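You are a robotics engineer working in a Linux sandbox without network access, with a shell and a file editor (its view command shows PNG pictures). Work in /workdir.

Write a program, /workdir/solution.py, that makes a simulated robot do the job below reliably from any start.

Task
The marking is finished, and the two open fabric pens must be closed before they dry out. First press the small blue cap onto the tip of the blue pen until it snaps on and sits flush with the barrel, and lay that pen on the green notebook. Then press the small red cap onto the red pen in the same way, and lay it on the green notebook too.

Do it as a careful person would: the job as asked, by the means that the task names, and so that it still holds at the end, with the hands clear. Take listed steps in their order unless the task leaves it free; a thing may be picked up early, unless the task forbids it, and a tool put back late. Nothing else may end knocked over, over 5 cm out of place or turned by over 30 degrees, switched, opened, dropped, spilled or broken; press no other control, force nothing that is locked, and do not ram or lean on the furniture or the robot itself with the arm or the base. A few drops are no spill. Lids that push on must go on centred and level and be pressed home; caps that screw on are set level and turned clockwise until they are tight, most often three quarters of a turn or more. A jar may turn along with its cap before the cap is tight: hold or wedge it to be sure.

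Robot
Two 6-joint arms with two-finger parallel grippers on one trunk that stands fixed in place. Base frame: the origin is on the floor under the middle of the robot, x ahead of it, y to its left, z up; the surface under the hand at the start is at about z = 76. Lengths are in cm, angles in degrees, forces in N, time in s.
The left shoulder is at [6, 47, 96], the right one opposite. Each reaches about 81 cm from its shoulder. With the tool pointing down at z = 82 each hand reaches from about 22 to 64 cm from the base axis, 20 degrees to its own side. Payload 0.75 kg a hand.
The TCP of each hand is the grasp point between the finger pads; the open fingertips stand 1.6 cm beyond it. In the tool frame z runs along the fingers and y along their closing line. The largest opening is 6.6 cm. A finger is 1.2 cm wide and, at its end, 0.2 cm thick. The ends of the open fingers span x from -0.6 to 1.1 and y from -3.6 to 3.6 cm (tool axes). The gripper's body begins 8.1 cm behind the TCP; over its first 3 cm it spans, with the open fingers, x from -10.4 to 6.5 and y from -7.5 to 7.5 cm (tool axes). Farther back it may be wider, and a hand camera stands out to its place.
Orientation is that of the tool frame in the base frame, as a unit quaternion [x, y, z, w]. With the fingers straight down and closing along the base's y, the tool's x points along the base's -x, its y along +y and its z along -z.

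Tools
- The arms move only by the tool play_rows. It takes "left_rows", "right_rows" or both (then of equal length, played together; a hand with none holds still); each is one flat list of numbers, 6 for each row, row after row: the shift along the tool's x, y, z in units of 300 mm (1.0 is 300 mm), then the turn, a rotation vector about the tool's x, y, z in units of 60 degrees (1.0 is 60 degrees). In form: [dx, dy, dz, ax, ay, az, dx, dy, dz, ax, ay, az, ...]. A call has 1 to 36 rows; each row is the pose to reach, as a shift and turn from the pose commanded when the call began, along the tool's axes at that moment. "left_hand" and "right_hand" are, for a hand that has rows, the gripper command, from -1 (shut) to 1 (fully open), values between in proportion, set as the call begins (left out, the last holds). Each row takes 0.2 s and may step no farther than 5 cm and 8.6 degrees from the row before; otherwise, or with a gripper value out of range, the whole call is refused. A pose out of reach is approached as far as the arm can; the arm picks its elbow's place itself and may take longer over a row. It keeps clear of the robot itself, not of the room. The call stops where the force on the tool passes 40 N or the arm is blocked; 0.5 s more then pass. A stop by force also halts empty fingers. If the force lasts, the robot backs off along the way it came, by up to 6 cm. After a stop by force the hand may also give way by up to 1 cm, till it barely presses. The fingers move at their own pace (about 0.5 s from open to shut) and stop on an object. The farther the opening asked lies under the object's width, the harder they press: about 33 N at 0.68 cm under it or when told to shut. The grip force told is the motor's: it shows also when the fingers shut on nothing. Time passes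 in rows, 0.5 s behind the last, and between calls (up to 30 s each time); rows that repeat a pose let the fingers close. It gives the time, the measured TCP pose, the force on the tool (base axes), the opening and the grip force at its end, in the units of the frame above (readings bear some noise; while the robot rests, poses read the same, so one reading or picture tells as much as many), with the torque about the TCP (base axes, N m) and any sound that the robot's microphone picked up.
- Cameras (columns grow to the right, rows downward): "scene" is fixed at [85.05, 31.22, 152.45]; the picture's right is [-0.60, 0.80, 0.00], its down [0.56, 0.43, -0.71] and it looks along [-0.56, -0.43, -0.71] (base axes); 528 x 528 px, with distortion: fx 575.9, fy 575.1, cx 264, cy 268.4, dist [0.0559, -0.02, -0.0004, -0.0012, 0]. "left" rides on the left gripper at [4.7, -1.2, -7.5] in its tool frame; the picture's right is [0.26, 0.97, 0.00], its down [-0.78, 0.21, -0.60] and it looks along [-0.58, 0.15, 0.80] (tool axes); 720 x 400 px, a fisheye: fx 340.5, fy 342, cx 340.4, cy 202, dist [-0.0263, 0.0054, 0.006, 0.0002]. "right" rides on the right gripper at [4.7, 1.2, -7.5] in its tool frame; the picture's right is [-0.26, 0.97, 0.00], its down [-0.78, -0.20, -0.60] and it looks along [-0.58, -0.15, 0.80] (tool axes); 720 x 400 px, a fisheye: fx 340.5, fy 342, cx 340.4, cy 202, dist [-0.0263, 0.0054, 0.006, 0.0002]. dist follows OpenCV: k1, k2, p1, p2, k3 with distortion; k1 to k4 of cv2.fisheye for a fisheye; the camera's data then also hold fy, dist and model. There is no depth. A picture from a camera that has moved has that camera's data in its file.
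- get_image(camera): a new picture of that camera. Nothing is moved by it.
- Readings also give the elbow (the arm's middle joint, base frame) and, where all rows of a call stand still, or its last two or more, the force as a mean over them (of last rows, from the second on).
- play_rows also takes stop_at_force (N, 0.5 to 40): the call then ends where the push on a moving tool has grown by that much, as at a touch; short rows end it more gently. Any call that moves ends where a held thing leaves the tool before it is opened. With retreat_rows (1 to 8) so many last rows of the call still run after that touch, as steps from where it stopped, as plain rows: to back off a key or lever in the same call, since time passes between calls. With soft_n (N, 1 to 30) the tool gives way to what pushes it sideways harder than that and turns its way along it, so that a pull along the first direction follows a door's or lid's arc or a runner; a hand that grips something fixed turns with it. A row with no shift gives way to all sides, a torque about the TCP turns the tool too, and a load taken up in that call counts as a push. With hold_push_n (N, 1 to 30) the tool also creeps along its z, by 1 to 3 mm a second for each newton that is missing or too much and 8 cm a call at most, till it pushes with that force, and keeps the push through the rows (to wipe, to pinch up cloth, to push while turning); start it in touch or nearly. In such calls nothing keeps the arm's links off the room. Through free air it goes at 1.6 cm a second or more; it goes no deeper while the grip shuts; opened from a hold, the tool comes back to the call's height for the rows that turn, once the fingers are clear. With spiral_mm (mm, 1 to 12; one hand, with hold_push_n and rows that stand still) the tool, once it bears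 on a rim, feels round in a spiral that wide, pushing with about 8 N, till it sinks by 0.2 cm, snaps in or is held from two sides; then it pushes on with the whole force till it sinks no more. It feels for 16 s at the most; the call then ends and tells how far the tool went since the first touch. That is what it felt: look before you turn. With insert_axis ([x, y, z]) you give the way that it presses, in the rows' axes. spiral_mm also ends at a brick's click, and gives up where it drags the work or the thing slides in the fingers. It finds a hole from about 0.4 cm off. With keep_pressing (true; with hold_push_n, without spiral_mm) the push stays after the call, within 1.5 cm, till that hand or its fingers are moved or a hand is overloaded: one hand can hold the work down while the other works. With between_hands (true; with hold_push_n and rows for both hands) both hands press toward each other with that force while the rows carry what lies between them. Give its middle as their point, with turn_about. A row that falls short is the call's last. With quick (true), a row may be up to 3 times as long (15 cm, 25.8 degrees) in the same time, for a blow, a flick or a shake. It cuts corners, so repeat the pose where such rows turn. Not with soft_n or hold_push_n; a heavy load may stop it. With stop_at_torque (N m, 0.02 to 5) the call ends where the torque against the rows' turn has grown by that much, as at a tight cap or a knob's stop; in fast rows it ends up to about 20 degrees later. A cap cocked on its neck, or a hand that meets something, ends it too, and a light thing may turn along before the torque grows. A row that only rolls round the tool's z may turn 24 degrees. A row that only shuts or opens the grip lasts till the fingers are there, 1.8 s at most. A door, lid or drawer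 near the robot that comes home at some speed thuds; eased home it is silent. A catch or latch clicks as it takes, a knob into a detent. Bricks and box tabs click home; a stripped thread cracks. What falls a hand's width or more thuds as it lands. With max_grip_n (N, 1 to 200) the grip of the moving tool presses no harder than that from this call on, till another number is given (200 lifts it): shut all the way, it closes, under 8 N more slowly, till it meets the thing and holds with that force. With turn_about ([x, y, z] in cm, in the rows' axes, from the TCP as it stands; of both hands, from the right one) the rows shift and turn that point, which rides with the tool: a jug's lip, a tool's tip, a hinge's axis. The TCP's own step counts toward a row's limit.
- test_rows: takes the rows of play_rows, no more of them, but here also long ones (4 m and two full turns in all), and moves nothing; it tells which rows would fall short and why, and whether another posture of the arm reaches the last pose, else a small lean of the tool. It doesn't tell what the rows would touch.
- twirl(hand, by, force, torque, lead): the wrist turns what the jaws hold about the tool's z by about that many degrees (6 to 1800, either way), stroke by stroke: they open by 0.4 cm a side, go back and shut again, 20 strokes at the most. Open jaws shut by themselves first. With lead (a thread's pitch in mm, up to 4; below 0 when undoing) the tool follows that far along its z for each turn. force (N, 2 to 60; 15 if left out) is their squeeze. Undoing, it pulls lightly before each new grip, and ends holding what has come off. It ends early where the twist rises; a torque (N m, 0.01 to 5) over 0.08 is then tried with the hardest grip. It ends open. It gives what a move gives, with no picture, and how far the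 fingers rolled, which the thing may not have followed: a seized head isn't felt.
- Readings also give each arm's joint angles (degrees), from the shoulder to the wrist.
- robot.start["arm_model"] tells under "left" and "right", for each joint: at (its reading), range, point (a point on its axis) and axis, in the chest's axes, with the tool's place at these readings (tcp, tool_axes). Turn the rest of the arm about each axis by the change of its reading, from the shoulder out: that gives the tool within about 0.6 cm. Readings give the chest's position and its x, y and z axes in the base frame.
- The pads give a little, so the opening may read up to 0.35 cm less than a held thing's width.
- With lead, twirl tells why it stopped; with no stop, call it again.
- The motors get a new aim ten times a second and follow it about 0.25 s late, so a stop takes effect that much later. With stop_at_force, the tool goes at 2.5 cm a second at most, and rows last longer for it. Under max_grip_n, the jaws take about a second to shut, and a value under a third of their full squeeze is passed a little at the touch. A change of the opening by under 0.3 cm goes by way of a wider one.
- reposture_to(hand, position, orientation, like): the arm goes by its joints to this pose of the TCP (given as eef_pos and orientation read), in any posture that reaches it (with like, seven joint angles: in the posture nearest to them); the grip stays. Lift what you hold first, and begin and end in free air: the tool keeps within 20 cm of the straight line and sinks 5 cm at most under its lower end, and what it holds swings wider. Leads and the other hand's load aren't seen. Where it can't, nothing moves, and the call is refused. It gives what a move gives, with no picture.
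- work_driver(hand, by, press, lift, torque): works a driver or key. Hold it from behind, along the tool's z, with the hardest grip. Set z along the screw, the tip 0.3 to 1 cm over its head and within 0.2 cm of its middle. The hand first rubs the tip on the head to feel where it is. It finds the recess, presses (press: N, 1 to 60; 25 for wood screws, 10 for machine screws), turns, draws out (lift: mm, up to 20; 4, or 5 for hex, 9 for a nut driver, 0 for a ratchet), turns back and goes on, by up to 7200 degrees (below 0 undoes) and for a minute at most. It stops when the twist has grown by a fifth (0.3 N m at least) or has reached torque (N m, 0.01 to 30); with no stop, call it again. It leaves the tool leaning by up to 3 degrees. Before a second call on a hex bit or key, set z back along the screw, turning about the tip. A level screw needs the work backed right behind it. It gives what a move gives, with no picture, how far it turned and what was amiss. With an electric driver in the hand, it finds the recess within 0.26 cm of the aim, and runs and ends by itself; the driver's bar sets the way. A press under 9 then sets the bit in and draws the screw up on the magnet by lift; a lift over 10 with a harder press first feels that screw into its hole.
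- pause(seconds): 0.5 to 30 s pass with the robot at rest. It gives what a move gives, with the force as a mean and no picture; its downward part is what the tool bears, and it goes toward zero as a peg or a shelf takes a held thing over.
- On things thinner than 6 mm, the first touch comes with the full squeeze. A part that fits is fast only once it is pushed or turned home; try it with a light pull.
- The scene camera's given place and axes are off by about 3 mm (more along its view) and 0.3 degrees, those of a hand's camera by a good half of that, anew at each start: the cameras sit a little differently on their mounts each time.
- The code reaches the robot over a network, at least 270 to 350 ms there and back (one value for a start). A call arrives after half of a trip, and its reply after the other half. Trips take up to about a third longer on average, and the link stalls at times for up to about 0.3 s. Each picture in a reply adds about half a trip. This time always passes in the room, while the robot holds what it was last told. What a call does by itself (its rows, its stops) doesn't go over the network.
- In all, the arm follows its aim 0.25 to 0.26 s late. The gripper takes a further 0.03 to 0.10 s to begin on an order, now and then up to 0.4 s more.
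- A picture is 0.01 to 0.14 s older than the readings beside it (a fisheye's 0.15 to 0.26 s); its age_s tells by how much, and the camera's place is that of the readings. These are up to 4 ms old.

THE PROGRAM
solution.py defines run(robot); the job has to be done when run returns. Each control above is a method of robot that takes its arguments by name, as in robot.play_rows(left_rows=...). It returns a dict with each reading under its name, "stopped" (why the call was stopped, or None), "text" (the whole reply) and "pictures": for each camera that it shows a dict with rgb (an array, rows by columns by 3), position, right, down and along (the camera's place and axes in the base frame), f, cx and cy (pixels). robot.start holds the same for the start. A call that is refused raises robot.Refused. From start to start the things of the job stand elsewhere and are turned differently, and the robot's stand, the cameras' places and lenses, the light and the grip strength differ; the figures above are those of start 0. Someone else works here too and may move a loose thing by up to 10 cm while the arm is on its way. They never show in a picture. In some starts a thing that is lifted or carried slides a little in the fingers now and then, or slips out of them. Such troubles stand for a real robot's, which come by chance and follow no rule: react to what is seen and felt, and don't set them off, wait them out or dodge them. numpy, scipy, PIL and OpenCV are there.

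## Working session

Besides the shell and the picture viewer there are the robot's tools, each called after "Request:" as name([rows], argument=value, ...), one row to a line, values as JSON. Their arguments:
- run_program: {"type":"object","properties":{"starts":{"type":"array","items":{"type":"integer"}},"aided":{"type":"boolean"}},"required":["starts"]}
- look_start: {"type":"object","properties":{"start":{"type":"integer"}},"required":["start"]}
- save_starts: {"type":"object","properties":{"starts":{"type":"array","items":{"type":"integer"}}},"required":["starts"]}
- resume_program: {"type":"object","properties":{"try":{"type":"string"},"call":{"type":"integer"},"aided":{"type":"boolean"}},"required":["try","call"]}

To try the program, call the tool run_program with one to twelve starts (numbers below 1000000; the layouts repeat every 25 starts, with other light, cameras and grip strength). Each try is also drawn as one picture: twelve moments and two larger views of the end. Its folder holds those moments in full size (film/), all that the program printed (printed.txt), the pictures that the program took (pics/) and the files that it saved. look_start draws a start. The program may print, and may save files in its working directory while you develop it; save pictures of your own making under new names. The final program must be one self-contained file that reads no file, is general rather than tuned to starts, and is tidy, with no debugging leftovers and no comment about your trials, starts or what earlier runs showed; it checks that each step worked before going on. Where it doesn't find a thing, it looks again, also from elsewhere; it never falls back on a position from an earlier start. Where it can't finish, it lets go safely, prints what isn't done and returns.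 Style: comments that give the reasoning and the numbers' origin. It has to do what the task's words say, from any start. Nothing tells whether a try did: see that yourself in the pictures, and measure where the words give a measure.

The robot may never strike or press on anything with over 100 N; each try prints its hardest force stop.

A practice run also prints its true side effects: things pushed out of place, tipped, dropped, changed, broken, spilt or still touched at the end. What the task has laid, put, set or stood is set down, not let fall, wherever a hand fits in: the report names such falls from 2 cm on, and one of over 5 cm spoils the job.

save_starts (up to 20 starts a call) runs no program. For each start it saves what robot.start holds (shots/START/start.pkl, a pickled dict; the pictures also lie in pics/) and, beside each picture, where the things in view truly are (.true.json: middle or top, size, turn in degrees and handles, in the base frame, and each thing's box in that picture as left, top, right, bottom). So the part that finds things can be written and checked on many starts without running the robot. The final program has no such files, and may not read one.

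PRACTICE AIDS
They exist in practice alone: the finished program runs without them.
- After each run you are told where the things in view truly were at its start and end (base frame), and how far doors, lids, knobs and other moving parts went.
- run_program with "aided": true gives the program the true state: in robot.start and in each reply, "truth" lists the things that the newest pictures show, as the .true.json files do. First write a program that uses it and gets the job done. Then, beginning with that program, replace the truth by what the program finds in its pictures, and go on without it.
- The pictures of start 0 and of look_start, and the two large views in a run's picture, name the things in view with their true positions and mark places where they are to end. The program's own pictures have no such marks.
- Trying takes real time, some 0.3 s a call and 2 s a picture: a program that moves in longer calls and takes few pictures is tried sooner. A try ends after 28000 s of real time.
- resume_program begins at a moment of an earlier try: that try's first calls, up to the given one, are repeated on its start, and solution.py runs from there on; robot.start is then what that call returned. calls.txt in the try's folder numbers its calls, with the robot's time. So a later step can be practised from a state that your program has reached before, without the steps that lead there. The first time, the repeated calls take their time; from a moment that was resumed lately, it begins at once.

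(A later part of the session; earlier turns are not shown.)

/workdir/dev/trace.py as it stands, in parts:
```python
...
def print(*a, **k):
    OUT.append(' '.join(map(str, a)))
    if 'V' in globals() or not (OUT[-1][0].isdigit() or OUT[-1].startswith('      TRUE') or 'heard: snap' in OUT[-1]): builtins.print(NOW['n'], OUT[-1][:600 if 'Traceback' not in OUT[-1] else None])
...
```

View /tmp/m2.png

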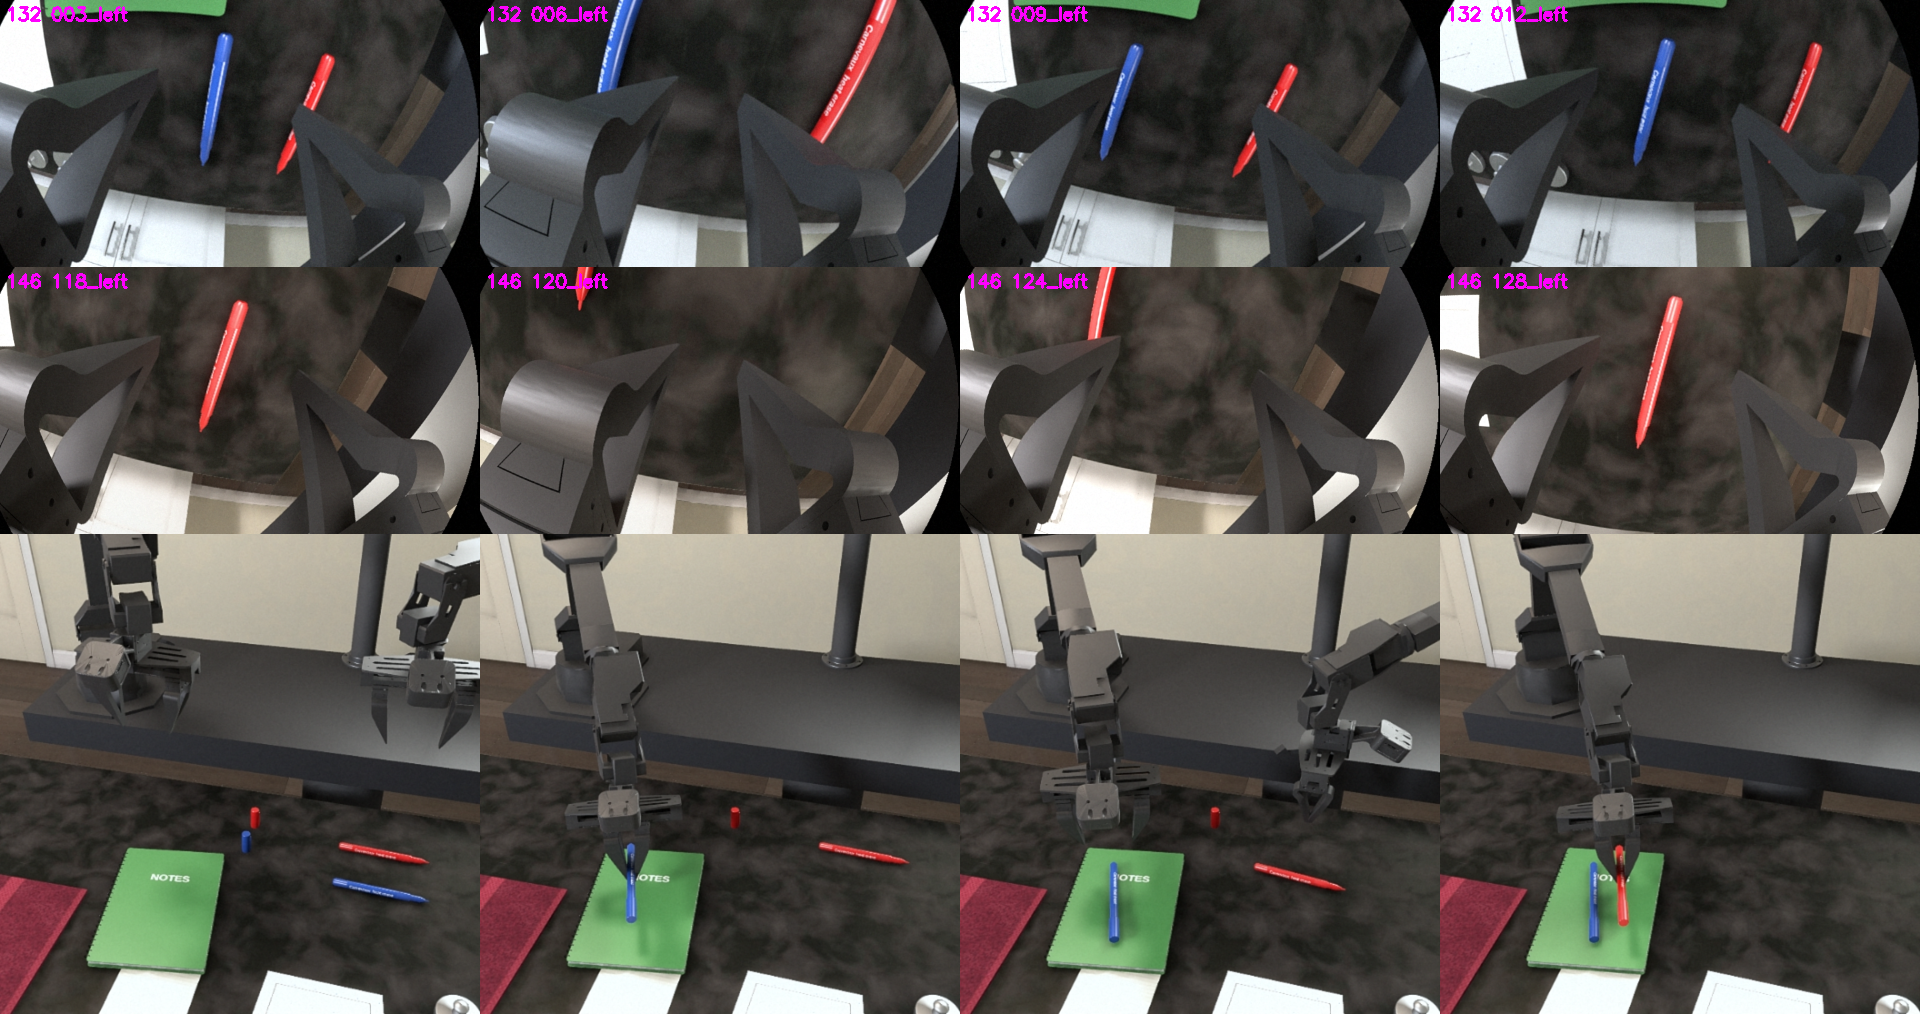

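Request:
run_program(starts=[138,139,140,141,142,143,144,145,147,148,149,150])

```text
start 138: the program ran to its end; ended at 334 s after 195 calls; force stops 0; side effects: none; picture: runs/040_start138/film.png
truly, at the start (base frame, cm): blue fabric pen middle [41.3, 3.7, 76.5], turned -3.0 degrees; notebook middle [48.5, -19.1, 76.6], turned 4.0 degrees; red fabric pen middle [33.3, 3.7, 76.5], turned -3.0 degrees; pen cap middle [37.0, -17.0, 77.7], turned -90.0 degrees; pen cap middle [31.0, -17.0, 77.7], turned -90.0 degrees; pattern weight middle [59.0, 13.5, 77.5], turned -90.0 degrees; pattern weight middle [66.5, 13.7, 77.5], turned -70.0 degrees; pocket welt piece middle [67.0, -22.0, 76.1], its own corners [[58.0, -17.0, 76.0], [58.0, -27.0, 76.0], [76.0, -27.0, 76.1], [76.0, -17.0, 76.0]], 100% lying open
truly, at the end (base frame, cm): blue fabric pen middle [51.2, -19.8, 77.9], turned 19.0 degrees; notebook middle [48.5, -19.1, 76.6], turned 4.0 degrees; red fabric pen middle [47.2, -20.2, 77.9], turned 19.0 degrees; pen cap middle [45.2, -14.7, 77.9], turned 19.0 degrees; pen cap middle [49.2, -14.4, 77.9], turned 19.0 degrees; pattern weight middle [59.0, 13.5, 77.5], turned -90.0 degrees; pocket welt piece middle [67.0, -22.0, 76.1], its own corners [[58.0, -17.0, 76.0], [58.0, -27.0, 76.0], [76.0, -27.0, 76.1], [76.0, -17.0, 76.0]], 100% lying open
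Both pens are capped and lie on the notebook.

start 139: the program ran to its end; ended at 334 s after 197 calls; force stops 0; side effects: none; picture: runs/040_start139/film.png
truly, at the start (base frame, cm): blue fabric pen middle [41.3, 13.7, 76.5], turned -3.0 degrees; notebook middle [50.1, -14.4, 76.7], turned 94.0 degrees; red fabric pen middle [33.3, 13.7, 76.5], turned -3.0 degrees; pen cap middle [31.0, -7.0, 77.7], turned -90.0 degrees; pen cap middle [37.0, -7.0, 77.7], turned -90.0 degrees; pocket welt piece middle [67.0, -12.0, 76.1], its own corners [[58.0, -7.0, 76.0], [58.0, -17.0, 76.0], [76.0, -17.0, 76.1], [76.0, -7.0, 76.0]], 100% lying open
truly, at the end (base frame, cm): blue fabric pen middle [50.6, -16.8, 77.9], turned -75.0 degrees; notebook middle [50.1, -14.4, 76.7], turned 94.0 degrees; red fabric pen middle [50.3, -12.3, 77.9], turned -73.0 degrees; pen cap middle [56.2, -15.3, 78.0], turned -76.0 degrees; pattern weight middle [59.0, 23.5, 77.5], turned -90.0 degrees; pen cap middle [55.9, -10.7, 78.0], turned -74.0 degrees; pattern weight middle [66.5, 23.7, 77.5], turned -70.0 degrees
Both pens are capped and lie on the notebook.

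start 140: the program ran to its end; ended at 360 s after 221 calls; force stops 0; side effects: none; picture: runs/040_start140/film.png
truly, at the start (base frame, cm): blue fabric pen middle [46.3, 8.7, 76.5], turned -3.0 degrees; notebook middle [55.3, -20.8, 76.7], turned -83.0 degrees; red fabric pen middle [38.3, 8.7, 76.5], turned -3.0 degrees; pen cap middle [36.0, -12.0, 77.7], turned -90.0 degrees; pen cap middle [42.0, -12.0, 77.7], turned -90.0 degrees; pocket welt piece middle [72.0, -17.0, 76.1], its own corners [[63.0, -12.0, 76.0], [63.0, -22.0, 76.0], [81.0, -22.0, 76.1], [81.0, -12.0, 76.0]], 100% lying open
truly, at the end (base frame, cm): blue fabric pen middle [54.3, -24.5, 77.9], turned -64.0 degrees; notebook middle [55.3, -20.8, 76.7], turned -83.0 degrees; red fabric pen middle [53.8, -20.9, 77.9], turned -62.0 degrees; pen cap middle [59.5, -22.0, 78.0], turned -64.0 degrees; pen cap middle [58.9, -18.2, 78.0], turned -62.0 degrees; pattern weight middle [64.0, 18.5, 77.5], turned -90.0 degrees
Trying again: the cap did not snap on.
Both pens are capped and lie on the notebook.

start 141: the program ran to its end; ended at 354 s after 212 calls; force stops 0; side effects: none; picture: runs/040_start141/film.png
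truly, at the start (base frame, cm): blue fabric pen middle [41.3, 13.7, 76.5], turned -3.0 degrees; notebook middle [51.4, -15.4, 76.7], turned -77.0 degrees; red fabric pen middle [33.3, 13.7, 76.5], turned -3.0 degrees; pen cap middle [31.0, -7.0, 77.7], turned -90.0 degrees; pen cap middle [37.0, -7.0, 77.7], turned -90.0 degrees; pattern weight middle [59.0, 23.5, 77.5], turned -90.0 degrees; pocket welt piece middle [67.0, -12.0, 76.1], its own corners [[58.0, -7.0, 76.0], [58.0, -17.0, 76.0], [76.0, -17.0, 76.1], [76.0, -7.0, 76.0]], 100% lying open
truly, at the end (base frame, cm): blue fabric pen middle [52.0, -18.0, 77.9], turned -62.0 degrees; notebook middle [51.4, -15.4, 76.7], turned -77.0 degrees; red fabric pen middle [51.3, -14.4, 77.9], turned -61.0 degrees; pen cap middle [57.1, -15.3, 78.0], turned -63.0 degrees; pattern weight middle [59.0, 23.5, 77.5], turned -90.0 degrees; pen cap middle [56.4, -11.6, 78.0], turned -62.0 degrees; pattern weight middle [66.5, 23.7, 77.5], turned -70.0 degrees
Trying again: the cap would not line up with the pen.
Both pens are capped and lie on the notebook.

start 142: the program ran to its end; ended at 310 s after 188 calls; force stops 0; side effects: none; picture: runs/040_start142/film.png
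truly, at the start (base frame, cm): blue fabric pen middle [41.3, 13.7, 76.5], turned -3.0 degrees; notebook middle [49.0, -18.2, 76.7], turned -90.0 degrees; red fabric pen middle [33.3, 13.7, 76.5], turned -3.0 degrees; pen cap middle [31.0, -7.0, 77.7], turned -90.0 degrees; pen cap middle [37.0, -7.0, 77.7], turned -90.0 degrees; pattern weight middle [59.0, 23.5, 77.5], turned -90.0 degrees; pocket welt piece middle [67.0, -12.0, 76.1], its own corners [[58.0, -7.0, 76.0], [58.0, -17.0, 76.0], [76.0, -17.0, 76.1], [76.0, -7.0, 76.0]], 100% lying open; pattern weight middle [66.5, 23.7, 77.5], turned -70.0 degrees
truly, at the end (base frame, cm): blue fabric pen middle [49.0, -20.8, 77.9], turned -76.0 degrees; notebook middle [49.0, -18.2, 76.7], turned -90.0 degrees; red fabric pen middle [49.1, -16.2, 77.9], turned -76.0 degrees; pen cap middle [54.6, -19.5, 78.0], turned -77.0 degrees; pen cap middle [54.7, -14.9, 78.0], turned -79.0 degrees; pattern weight middle [59.0, 23.5, 77.5], turned -90.0 degrees; pattern weight middle [66.5, 23.7, 77.5], turned -70.0 degrees
Both pens are capped and lie on the notebook.

start 143: the program ran to its end; ended at 307 s after 184 calls; force stops 0; side effects: none; picture: runs/040_start143/film.png
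truly, at the start (base frame, cm): blue fabric pen middle [46.3, 8.7, 76.5], turned -3.0 degrees; notebook middle [60.6, -19.4, 76.7], turned -78.0 degrees; red fabric pen middle [38.3, 8.7, 76.5], turned -3.0 degrees; pen cap middle [36.0, -12.0, 77.7], turned -90.0 degrees; pen cap middle [42.0, -12.0, 77.7], turned -90.0 degrees; pattern weight middle [64.0, 18.5, 77.5], turned -90.0 degrees
truly, at the end (base frame, cm): blue fabric pen middle [60.9, -21.5, 77.9], turned -64.0 degrees; notebook middle [60.6, -19.4, 76.7], turned -78.0 degrees; red fabric pen middle [60.1, -17.8, 77.9], turned -63.0 degrees; pattern weight middle [64.0, 18.5, 77.5], turned -90.0 degrees; pen cap middle [66.0, -18.8, 78.0], turned -63.0 degrees; pen cap middle [65.2, -15.1, 78.0], turned -63.0 degrees
Both pens are capped and lie on the notebook.

start 144: the program ran to its end; ended at 301 s after 184 calls; force stops 0; side effects: none; picture: runs/040_start144/film.png
truly, at the start (base frame, cm): blue fabric pen middle [41.3, 13.7, 76.5], turned -3.0 degrees; notebook middle [51.3, -13.9, 76.7], turned 82.0 degrees; red fabric pen middle [33.3, 13.7, 76.5], turned -3.0 degrees; pen cap middle [31.0, -7.0, 77.7], turned -90.0 degrees; pen cap middle [37.0, -7.0, 77.7], turned -90.0 degrees; pattern weight middle [59.0, 23.5, 77.5], turned -90.0 degrees; pattern weight middle [66.5, 23.7, 77.5], turned -70.0 degrees; pattern weight middle [74.0, 23.3, 77.5], turned -50.0 degrees; pocket welt piece middle [67.0, -12.0, 76.1], its own corners [[58.0, -7.0, 76.0], [58.0, -17.0, 76.0], [76.0, -17.0, 76.1], [76.0, -7.0, 76.0]], 100% lying open
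truly, at the end (base frame, cm): blue fabric pen middle [50.4, -10.7, 77.9], turned -114.0 degrees; notebook middle [51.3, -13.9, 76.7], turned 82.0 degrees; red fabric pen middle [49.7, -14.7, 77.9], turned -115.0 degrees; pen cap middle [55.0, -17.0, 78.0], turned -115.0 degrees; pen cap middle [55.8, -12.9, 78.0], turned -114.0 degrees; pattern weight middle [59.0, 23.5, 77.5], turned -90.0 degrees; pattern weight middle [66.5, 23.7, 77.5], turned -70.0 degrees
Both pens are capped and lie on the notebook.

start 145: the program ran to its end; ended at 313 s after 182 calls; force stops 0; side effects: none; picture: runs/040_start145/film.png
truly, at the start (base frame, cm): blue fabric pen middle [41.3, 13.7, 76.5], turned -3.0 degrees; notebook middle [40.5, -20.4, 76.6], turned -178.0 degrees; red fabric pen middle [33.3, 13.7, 76.5], turned -3.0 degrees; pen cap middle [31.0, -7.0, 77.7], turned -90.0 degrees; pen cap middle [37.0, -7.0, 77.7], turned -90.0 degrees; pattern weight middle [59.0, 23.5, 77.5], turned -90.0 degrees; pattern weight middle [66.5, 23.7, 77.5], turned -70.0 degrees
truly, at the end (base frame, cm): blue fabric pen middle [42.8, -19.8, 77.9], turned 17.0 degrees; notebook middle [40.5, -20.4, 76.6], turned -178.0 degrees; red fabric pen middle [39.0, -20.0, 77.9], turned 16.0 degrees; pen cap middle [37.4, -14.4, 77.9], turned 16.0 degrees; pen cap middle [41.0, -14.3, 77.9], turned 17.0 degrees; pattern weight middle [66.5, 23.7, 77.5], turned -70.0 degrees
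Both pens are capped and lie on the notebook.

start 147: the program ran to its end; ended at 334 s after 206 calls; force stops 0; side effects: none; picture: runs/040_start147/film.png
truly, at the start (base frame, cm): blue fabric pen middle [41.3, 3.7, 76.5], turned -3.0 degrees; notebook middle [51.6, -24.2, 76.7], turned 76.0 degrees; red fabric pen middle [33.3, 3.7, 76.5], turned -3.0 degrees; pen cap middle [37.0, -17.0, 77.7], turned -90.0 degrees; pen cap middle [31.0, -17.0, 77.7], turned -90.0 degrees; pattern weight middle [59.0, 13.5, 77.5], turned -90.0 degrees; pattern weight middle [66.5, 13.7, 77.5], turned -70.0 degrees; pocket welt piece middle [67.0, -22.0, 76.1], its own corners [[58.0, -17.0, 76.0], [58.0, -27.0, 76.0], [76.0, -27.0, 76.1], [76.0, -17.0, 76.0]], 100% lying open; pattern weight middle [74.0, 13.3, 77.5], turned -50.0 degrees
truly, at the end (base frame, cm): blue fabric pen middle [51.4, -20.8, 77.9], turned -121.0 degrees; notebook middle [51.6, -24.2, 76.7], turned 76.0 degrees; red fabric pen middle [50.2, -24.9, 77.9], turned -121.0 degrees; pen cap middle [55.2, -27.9, 78.0], turned -121.0 degrees; pen cap middle [56.4, -23.7, 78.0], turned -121.0 degrees; pattern weight middle [59.0, 13.5, 77.5], turned -90.0 degrees; pocket welt piece middle [67.0, -22.0, 76.1], its own corners [[58.0, -17.0, 76.0], [58.0, -27.0, 76.0], [76.0, -27.0, 76.1], [76.0, -17.0, 76.0]], 100% lying open
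Trying again: the blue pen is not before the left hand.
Both pens are capped and lie on the notebook.

start 148: the program ran to its end; ended at 330 s after 201 calls; force stops 0; side effects: none; picture: runs/040_start148/film.png
truly, at the start (base frame, cm): blue fabric pen middle [41.3, 18.7, 76.5], turned -3.0 degrees; notebook middle [48.0, -4.9, 76.6], turned -3.0 degrees; red fabric pen middle [33.3, 18.7, 76.5], turned -3.0 degrees; pen cap middle [31.0, -2.0, 77.7], turned -90.0 degrees; pen cap middle [37.0, -2.0, 77.7], turned -90.0 degrees; pattern weight middle [59.0, 28.5, 77.5], turned -90.0 degrees; pattern weight middle [66.5, 28.7, 77.5], turned -70.0 degrees; pocket welt piece middle [67.0, -7.0, 76.1], its own corners [[58.0, -2.0, 76.0], [58.0, -12.0, 76.0], [76.0, -12.0, 76.1], [76.0, -2.0, 76.0]], 100% lying open; pattern weight middle [74.0, 28.3, 77.5], turned -50.0 degrees
truly, at the end (base frame, cm): blue fabric pen middle [45.6, -5.2, 77.9], turned 12.0 degrees; notebook middle [47.6, -5.0, 76.6], turned -4.0 degrees; red fabric pen middle [50.5, -5.5, 77.9], turned -3.0 degrees; pattern weight middle [59.0, 28.5, 77.5], turned -90.0 degrees; pen cap middle [44.4, 0.5, 77.9], turned 10.0 degrees; pen cap middle [50.8, 0.3, 77.9], turned -6.0 degrees; pattern weight middle [66.5, 28.7, 77.5], turned -70.0 degrees
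Both pens are capped and lie on the notebook.

start 149: the program ran to its end; ended at 321 s after 198 calls; force stops 0; side effects: none; picture: runs/040_start149/film.png
truly, at the start (base frame, cm): blue fabric pen middle [46.3, 8.7, 76.5], turned -3.0 degrees; notebook middle [56.2, -22.1, 76.7], turned 86.0 degrees; red fabric pen middle [38.3, 8.7, 76.5], turned -3.0 degrees; pen cap middle [36.0, -12.0, 77.7], turned -90.0 degrees; pen cap middle [42.0, -12.0, 77.7], turned -90.0 degrees; pattern weight middle [64.0, 18.5, 77.5], turned -90.0 degrees; pocket welt piece middle [72.0, -17.0, 76.1], its own corners [[63.0, -12.0, 76.0], [63.0, -22.0, 76.0], [81.0, -22.0, 76.1], [81.0, -12.0, 76.0]], 100% lying open
truly, at the end (base frame, cm): blue fabric pen middle [55.0, -20.1, 77.9], turned -116.0 degrees; notebook middle [55.8, -23.0, 76.7], turned 88.0 degrees; red fabric pen middle [54.7, -24.7, 77.9], turned -117.0 degrees; pen cap middle [59.9, -27.3, 78.0], turned -117.0 degrees; pen cap middle [60.3, -22.5, 78.0], turned -115.0 degrees; pattern weight middle [64.0, 18.5, 77.5], turned -90.0 degrees
Trying again: the red pen does not lie as it did.
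Both pens are capped and lie on the notebook.

start 150: the program ran to its end; ended at 321 s after 194 calls; force stops 0; side effects: none; picture: runs/040_start150/film.png
truly, at the start (base frame, cm): blue fabric pen middle [41.3, 13.7, 76.5], turned -3.0 degrees; notebook middle [51.8, -14.4, 76.7], turned 76.0 degrees; red fabric pen middle [33.3, 13.7, 76.5], turned -3.0 degrees; pen cap middle [37.0, -7.0, 77.7], turned -90.0 degrees; pen cap middle [31.0, -7.0, 77.7], turned -90.0 degrees; pattern weight middle [59.0, 23.5, 77.5], turned -90.0 degrees; pocket welt piece middle [67.0, -12.0, 76.1], its own corners [[58.0, -7.0, 76.0], [58.0, -16.9, 76.0], [75.9, -17.1, 76.1], [76.0, -7.1, 76.0]], 100% lying open; pattern weight middle [66.5, 23.7, 77.5], turned -70.0 degrees
truly, at the end (base frame, cm): blue fabric pen middle [50.7, -16.0, 77.9], turned -125.0 degrees; notebook middle [51.8, -14.4, 76.7], turned 76.0 degrees; red fabric pen middle [51.6, -12.6, 77.9], turned -125.0 degrees; pen cap middle [55.5, -19.2, 78.0], turned -125.0 degrees; pen cap middle [56.4, -15.9, 78.0], turned -125.0 degrees; pattern weight middle [59.0, 23.5, 77.5], turned -90.0 degrees; pattern weight middle [66.5, 23.7, 77.5], turned -70.0 degrees
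Both pens are capped and lie on the notebook.
```

```bash
cd /workdir && python3 - <<'EOF'
import numpy as np,glob,cv2
E={138:((51.2,-19.8),(49.2,-14.4),(47.2,-20.2),(45.2,-14.7)),139:((50.6,-16.8),(56.2,-15.3),(50.3,-12.3),(55.9,-10.7)),140:((54.3,-24.5),(59.5,-22),(53.8,-20.9),(58.9,-18.2)),141:((52,-18),(57.1,-15.3),(51.3,-14.4),(56.4,-11.6)),142:((49,-20.8),(54.6,-19.5),(49.1,-16.2),(54.7,-14.9)),143:((60.9,-21.5),(66,-18.8),(60.1,-17.8),(65.2,-15.1)),144:((50.4,-10.7),(55.8,-12.9),(49.7,-14.7),(55,-17)),145:((42.8,-19.8),(41,-14.3),(39,-20),(37.4,-14.4)),147:((51.4,-20.8),(56.4,-23.7),(50.2,-24.9),(55.2,-27.9)),148:((45.6,-5.2),(44.4,.5),(50.5,-5.5),(50.8,.3)),149:((55,-20.1),(60.3,-22.5),(54.7,-24.7),(59.9,-27.3)),150:((50.7,-16),(55.5,-19.2),(51.6,-12.6),(56.4,-15.9))}
ims=[]
for s,e in E.items():
    e=np.array(e); print(s,np.linalg.norm(e[0]-e[1]).round(2),np.linalg.norm(e[2]-e[3]).round(2))
    f=[f for f in sorted(glob.glob(f'runs/040_start{s}/pics/*.png')) if 'scene' not in f][-1]
    im=cv2.imread(f)[:,170:560].copy(); cv2.putText(im,str(s),(5,25),0,.9,(255,0,255),2); ims.append(im)
cv2.imwrite('/tmp/m.png',np.vstack([np.hstack(ims[i:i+4]) for i in range(0,12,4)]))
EOF
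for s in 140 141; do ls runs/040_start$s/pics | grep png | tr '\n' ' '; echo; done; head -5 runs/040_start140/calls.txt; ls runs/040_start140
```

```text
138 5.76 5.85
139 5.8 5.82
140 5.77 5.77
141 5.77 5.82
142 5.75 5.75
143 5.77 5.77
144 5.83 5.78
145 5.79 5.82
147 5.78 5.83
148 5.82 5.81
149 5.82 5.81
150 5.77 5.82
000_left.png 000_right.png 000_scene.png 001_scene.png 003_left.png 006_left.png 025_left.png 026_left.png 029_right.png 031_right.png 038_right.png 042_left.png 045_left.png 046_right.png 049_left.png 050_right.png 080_left.png 084_right.png 087_left.png 089_left.png 090_right.png 093_left.png 094_right.png 113_left.png 115_left.png 117_left.png 121_right.png 123_right.png 125_right.png 127_right.png 136_right.png 138_right.png 139_scene.png 142_scene.png 153_right.png 156_left.png 159_left.png 172_left.png 173_left.png 175_right.png 178_right.png 183_right.png 187_left.png 189_left.png 190_right.png 192_left.png 193_right.png 196_left.png 197_right.png 215_left.png 216_left.png 218_left.png 222_right.png 224_right.png 226_right.png 228_right.png 237_right.png 239_right.png 240_scene.png 244_scene.png 252_right.png 254_right.png 
000_left.png 000_right.png 000_scene.png 001_scene.png 005_left.png 007_left.png 022_left.png 023_left.png 026_right.png 029_right.png 035_right.png 039_left.png 042_left.png 043_right.png 046_left.png 047_right.png 050_left.png 051_right.png 054_left.png 055_right.png 059_left.png 063_right.png 066_left.png 068_left.png 069_right.png 072_left.png 073_right.png 075_left.png 076_right.png 097_left.png 098_left.png 101_left.png 105_right.png 107_right.png 109_right.png 112_right.png 119_right.png 122_right.png 123_scene.png 126_scene.png 136_right.png 140_left.png 142_left.png 155_left.png 157_left.png 159_right.png 161_right.png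 168_right.png 172_left.png 174_left.png 175_right.png 178_left.png 179_right.png 182_left.png 183_right.png 185_left.png 186_right.png 188_left.png 189_right.png 208_left.png 209_left.png 211_left.png 214_right.png 217_right.png 219_right.png 221_right.png 229_right.png 231_right.png 232_scene.png 235_scene.png 244_right.png 246_right.png 
1 0.6 s get_image
2 4.4 s play_rows
3 4.7 s get_image
4 7.8 s play_rows
5 8.2 s get_image
calls.txt
film
film.png
pics
printed.txt
solution.py
```

View /tmp/m.png

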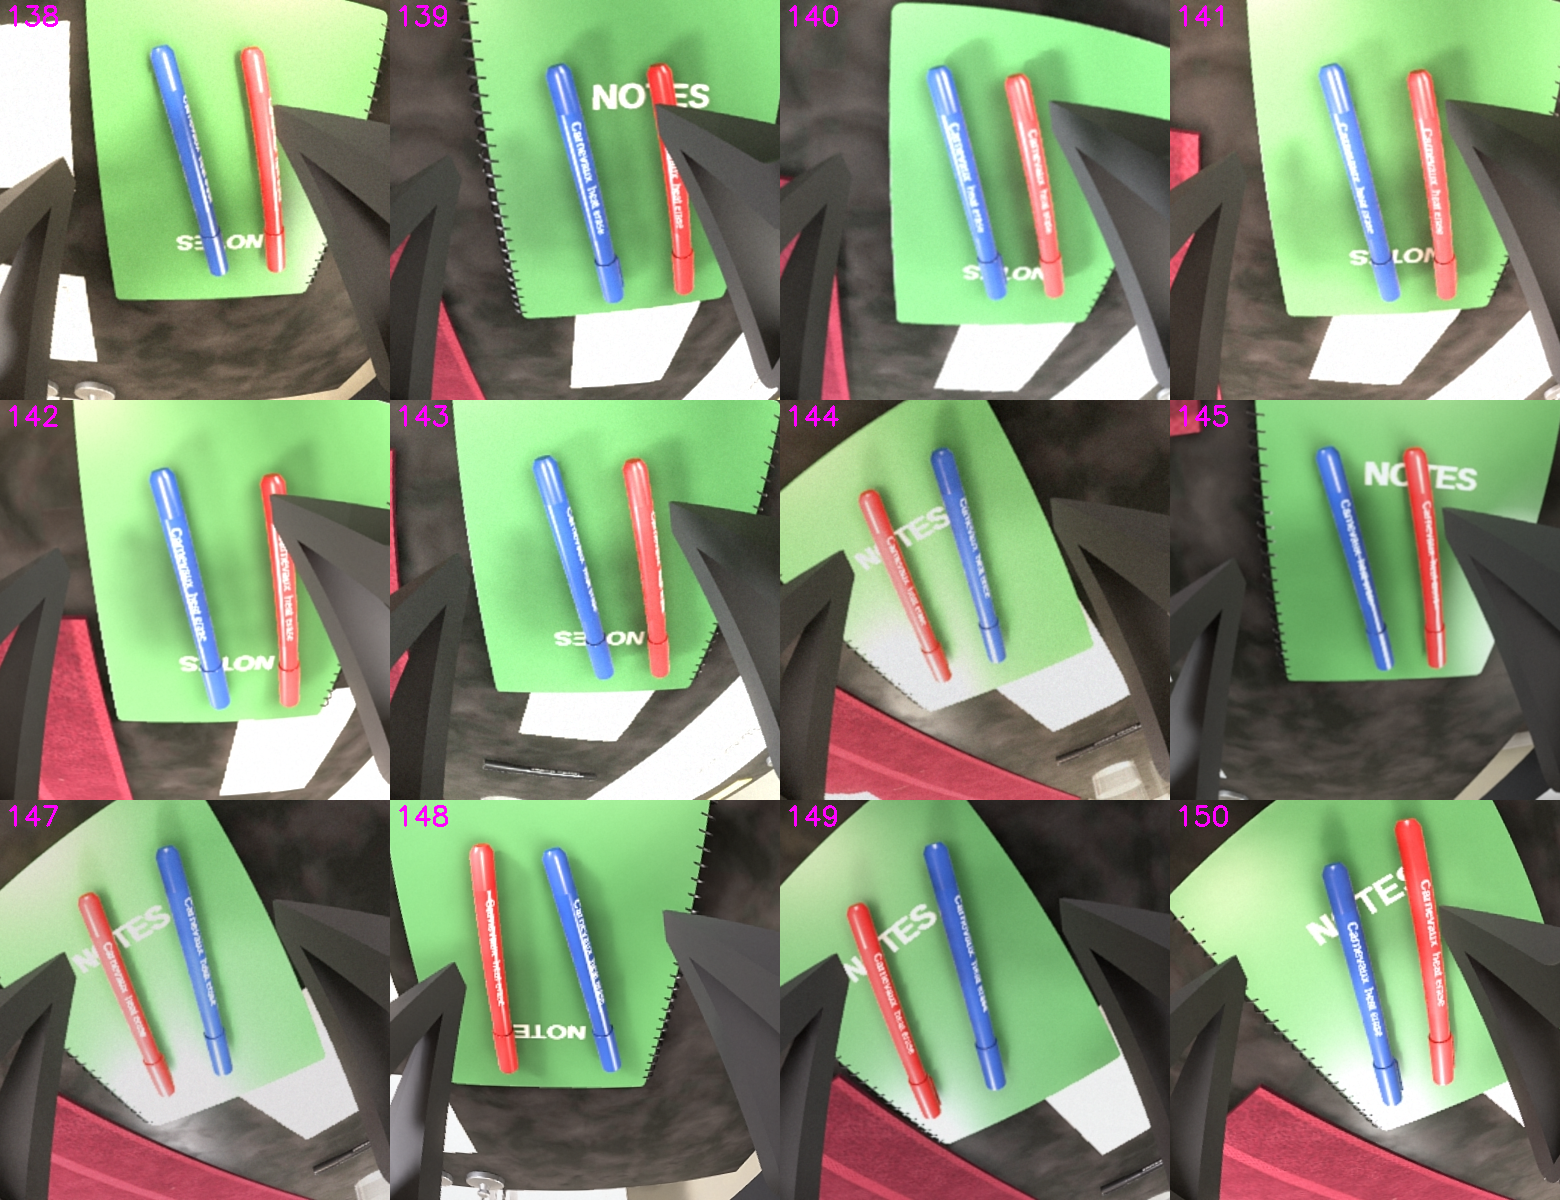

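```bash
cd /workdir && python3 - <<'EOF'
import numpy as np,cv2,glob
rows=[]
for s,ns in ((140,[45,46,49,50,80,84]),(140,[87,89,90,93,94,113]),(141,[39,42,43,46,47,50]),(141,[51,54,55,68,69,75])):
    r=[]
    for n in ns:
        f=glob.glob(f'runs/040_start{s}/pics/{n:03d}_*.png')[0]
        im=cv2.imread(f)[:,200:500].copy(); cv2.putText(im,f'{s} {f[-13:-4]}',(5,390),0,.6,(255,0,255),2); r.append(im)
    rows.append(np.hstack(r))
cv2.imwrite('/tmp/m2.png',np.vstack(rows))
EOF
```

```text
(no output)
```

View /tmp/m2.png

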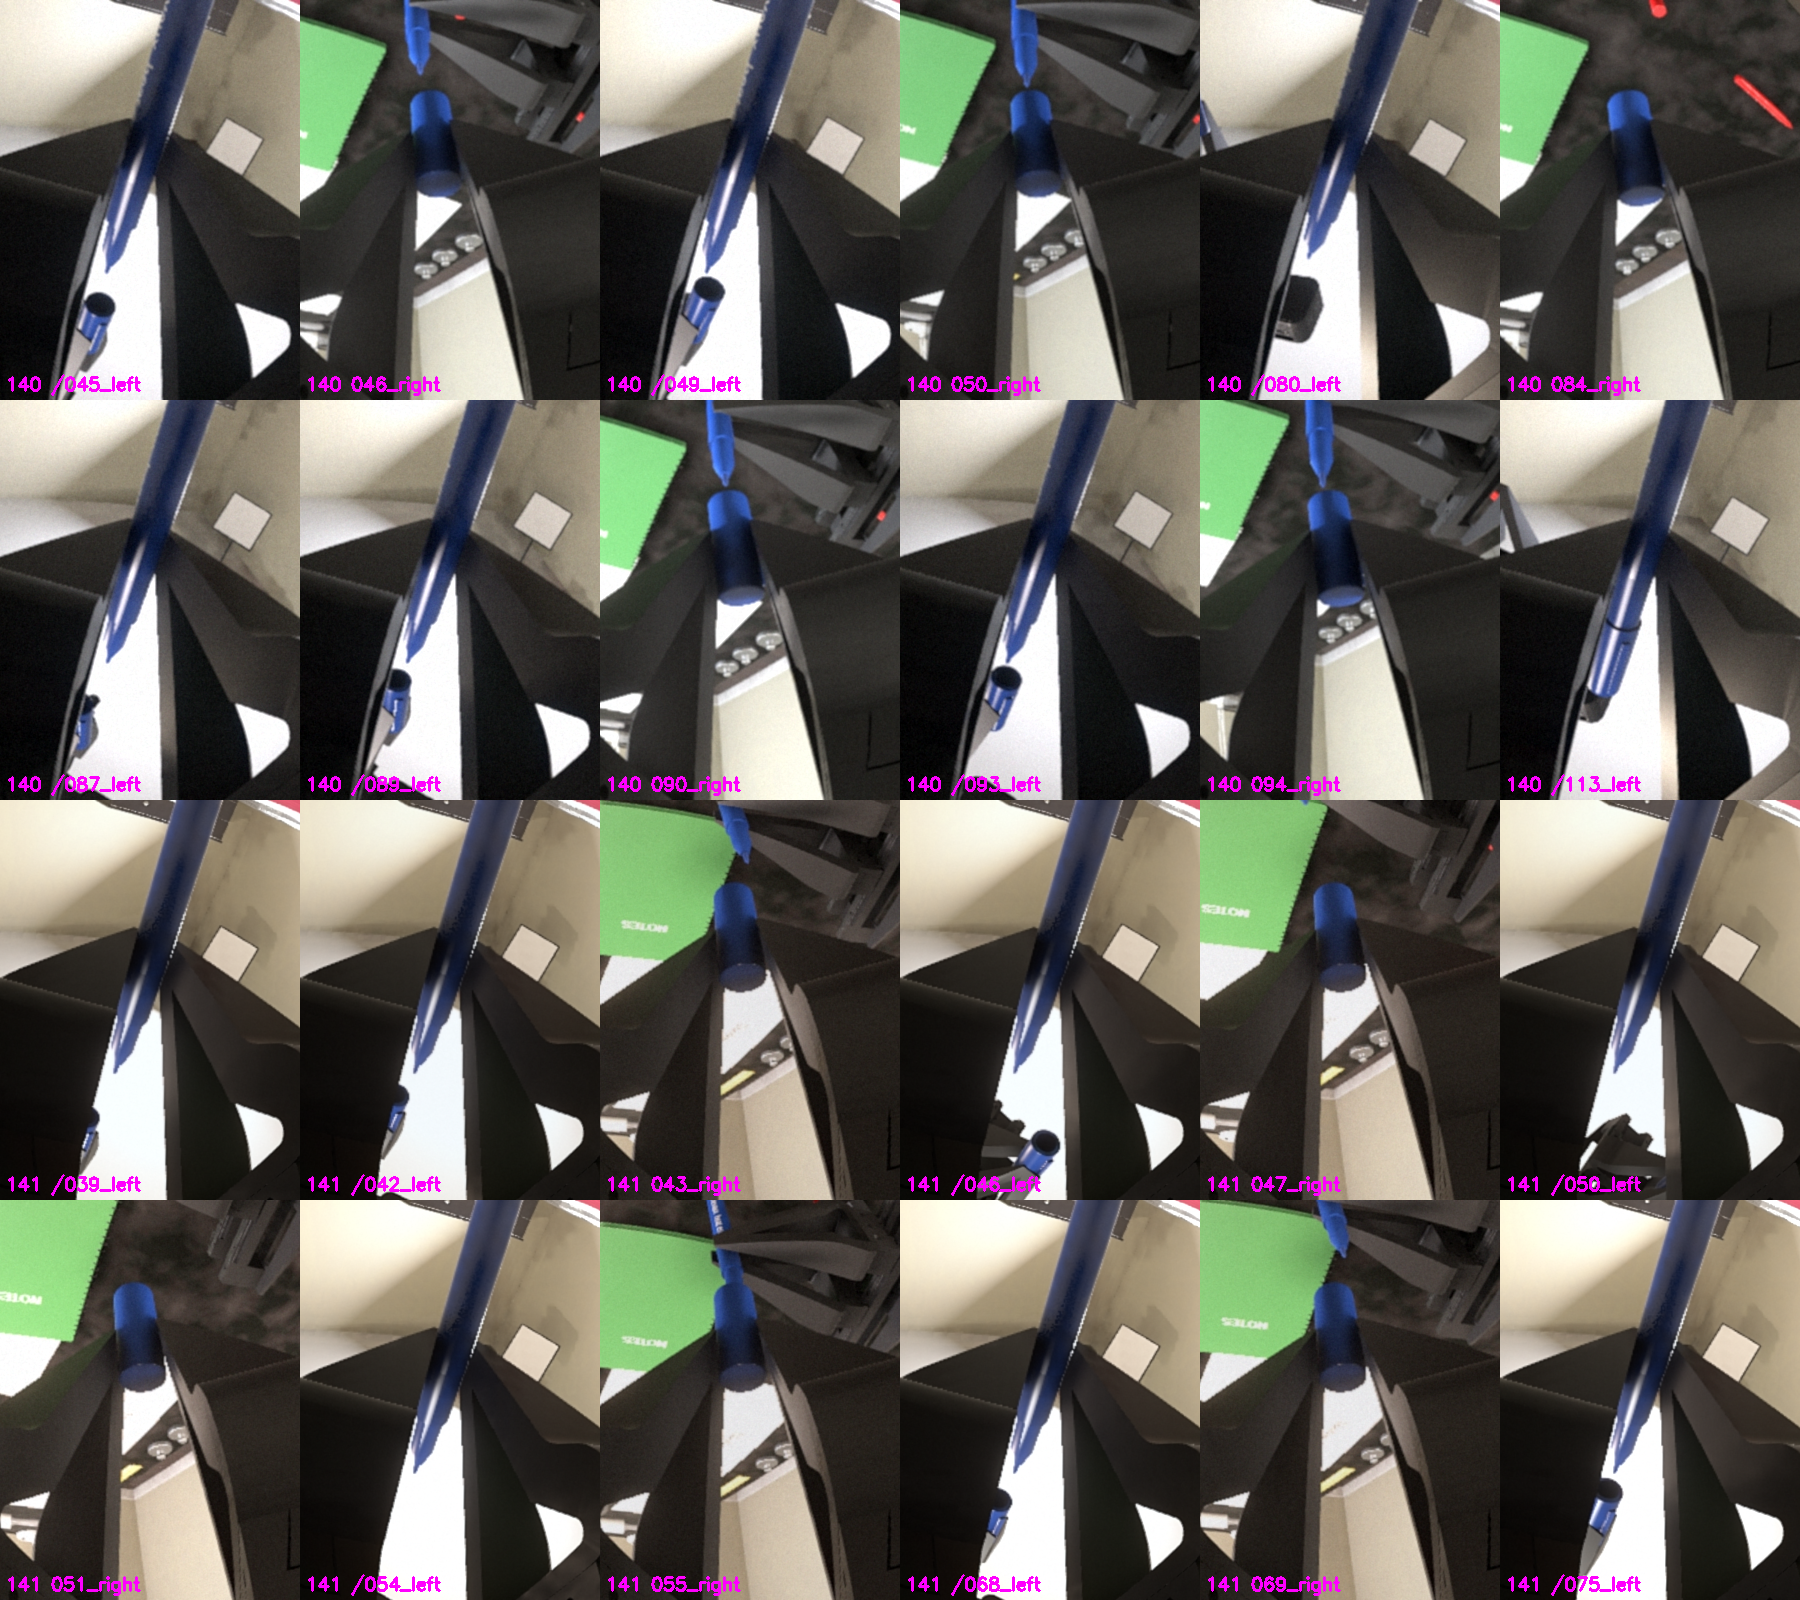

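```bash
cd /workdir && md5sum solution.py runs/039_start121/solution.py runs/040_start150/solution.py && grep -nE 'open\(|imread|imwrite|pickle|truth|start [0-9]|trial|debug|TODO|time\.sleep' solution.py; grep -n 'print(' solution.py; grep -nE '^(import|from) ' solution.py
```

```text
271a8336b209a9a75cf6515a8b019642  solution.py
271a8336b209a9a75cf6515a8b019642  runs/039_start121/solution.py
271a8336b209a9a75cf6515a8b019642  runs/040_start150/solution.py
1372:                print(f"Trying again: {setback}.")
1389:                print(f"The {arm.side} hand has found no safe place for the {arm.held.kind}.")
1403:        print("Both pens are capped and lie on the notebook.")
1405:        print(f"Giving up: {trouble}. Not done: {'; '.join(step[2] for step in steps)}.")
11:from collections import namedtuple
12:from contextlib import suppress
13:from itertools import combinations, cycle, product
15:import cv2
16:import numpy as np
17:from numpy.linalg import norm
18:from scipy import ndimage
19:from scipy.linalg import block_diag
20:from scipy.spatial.transform import Rotation
```

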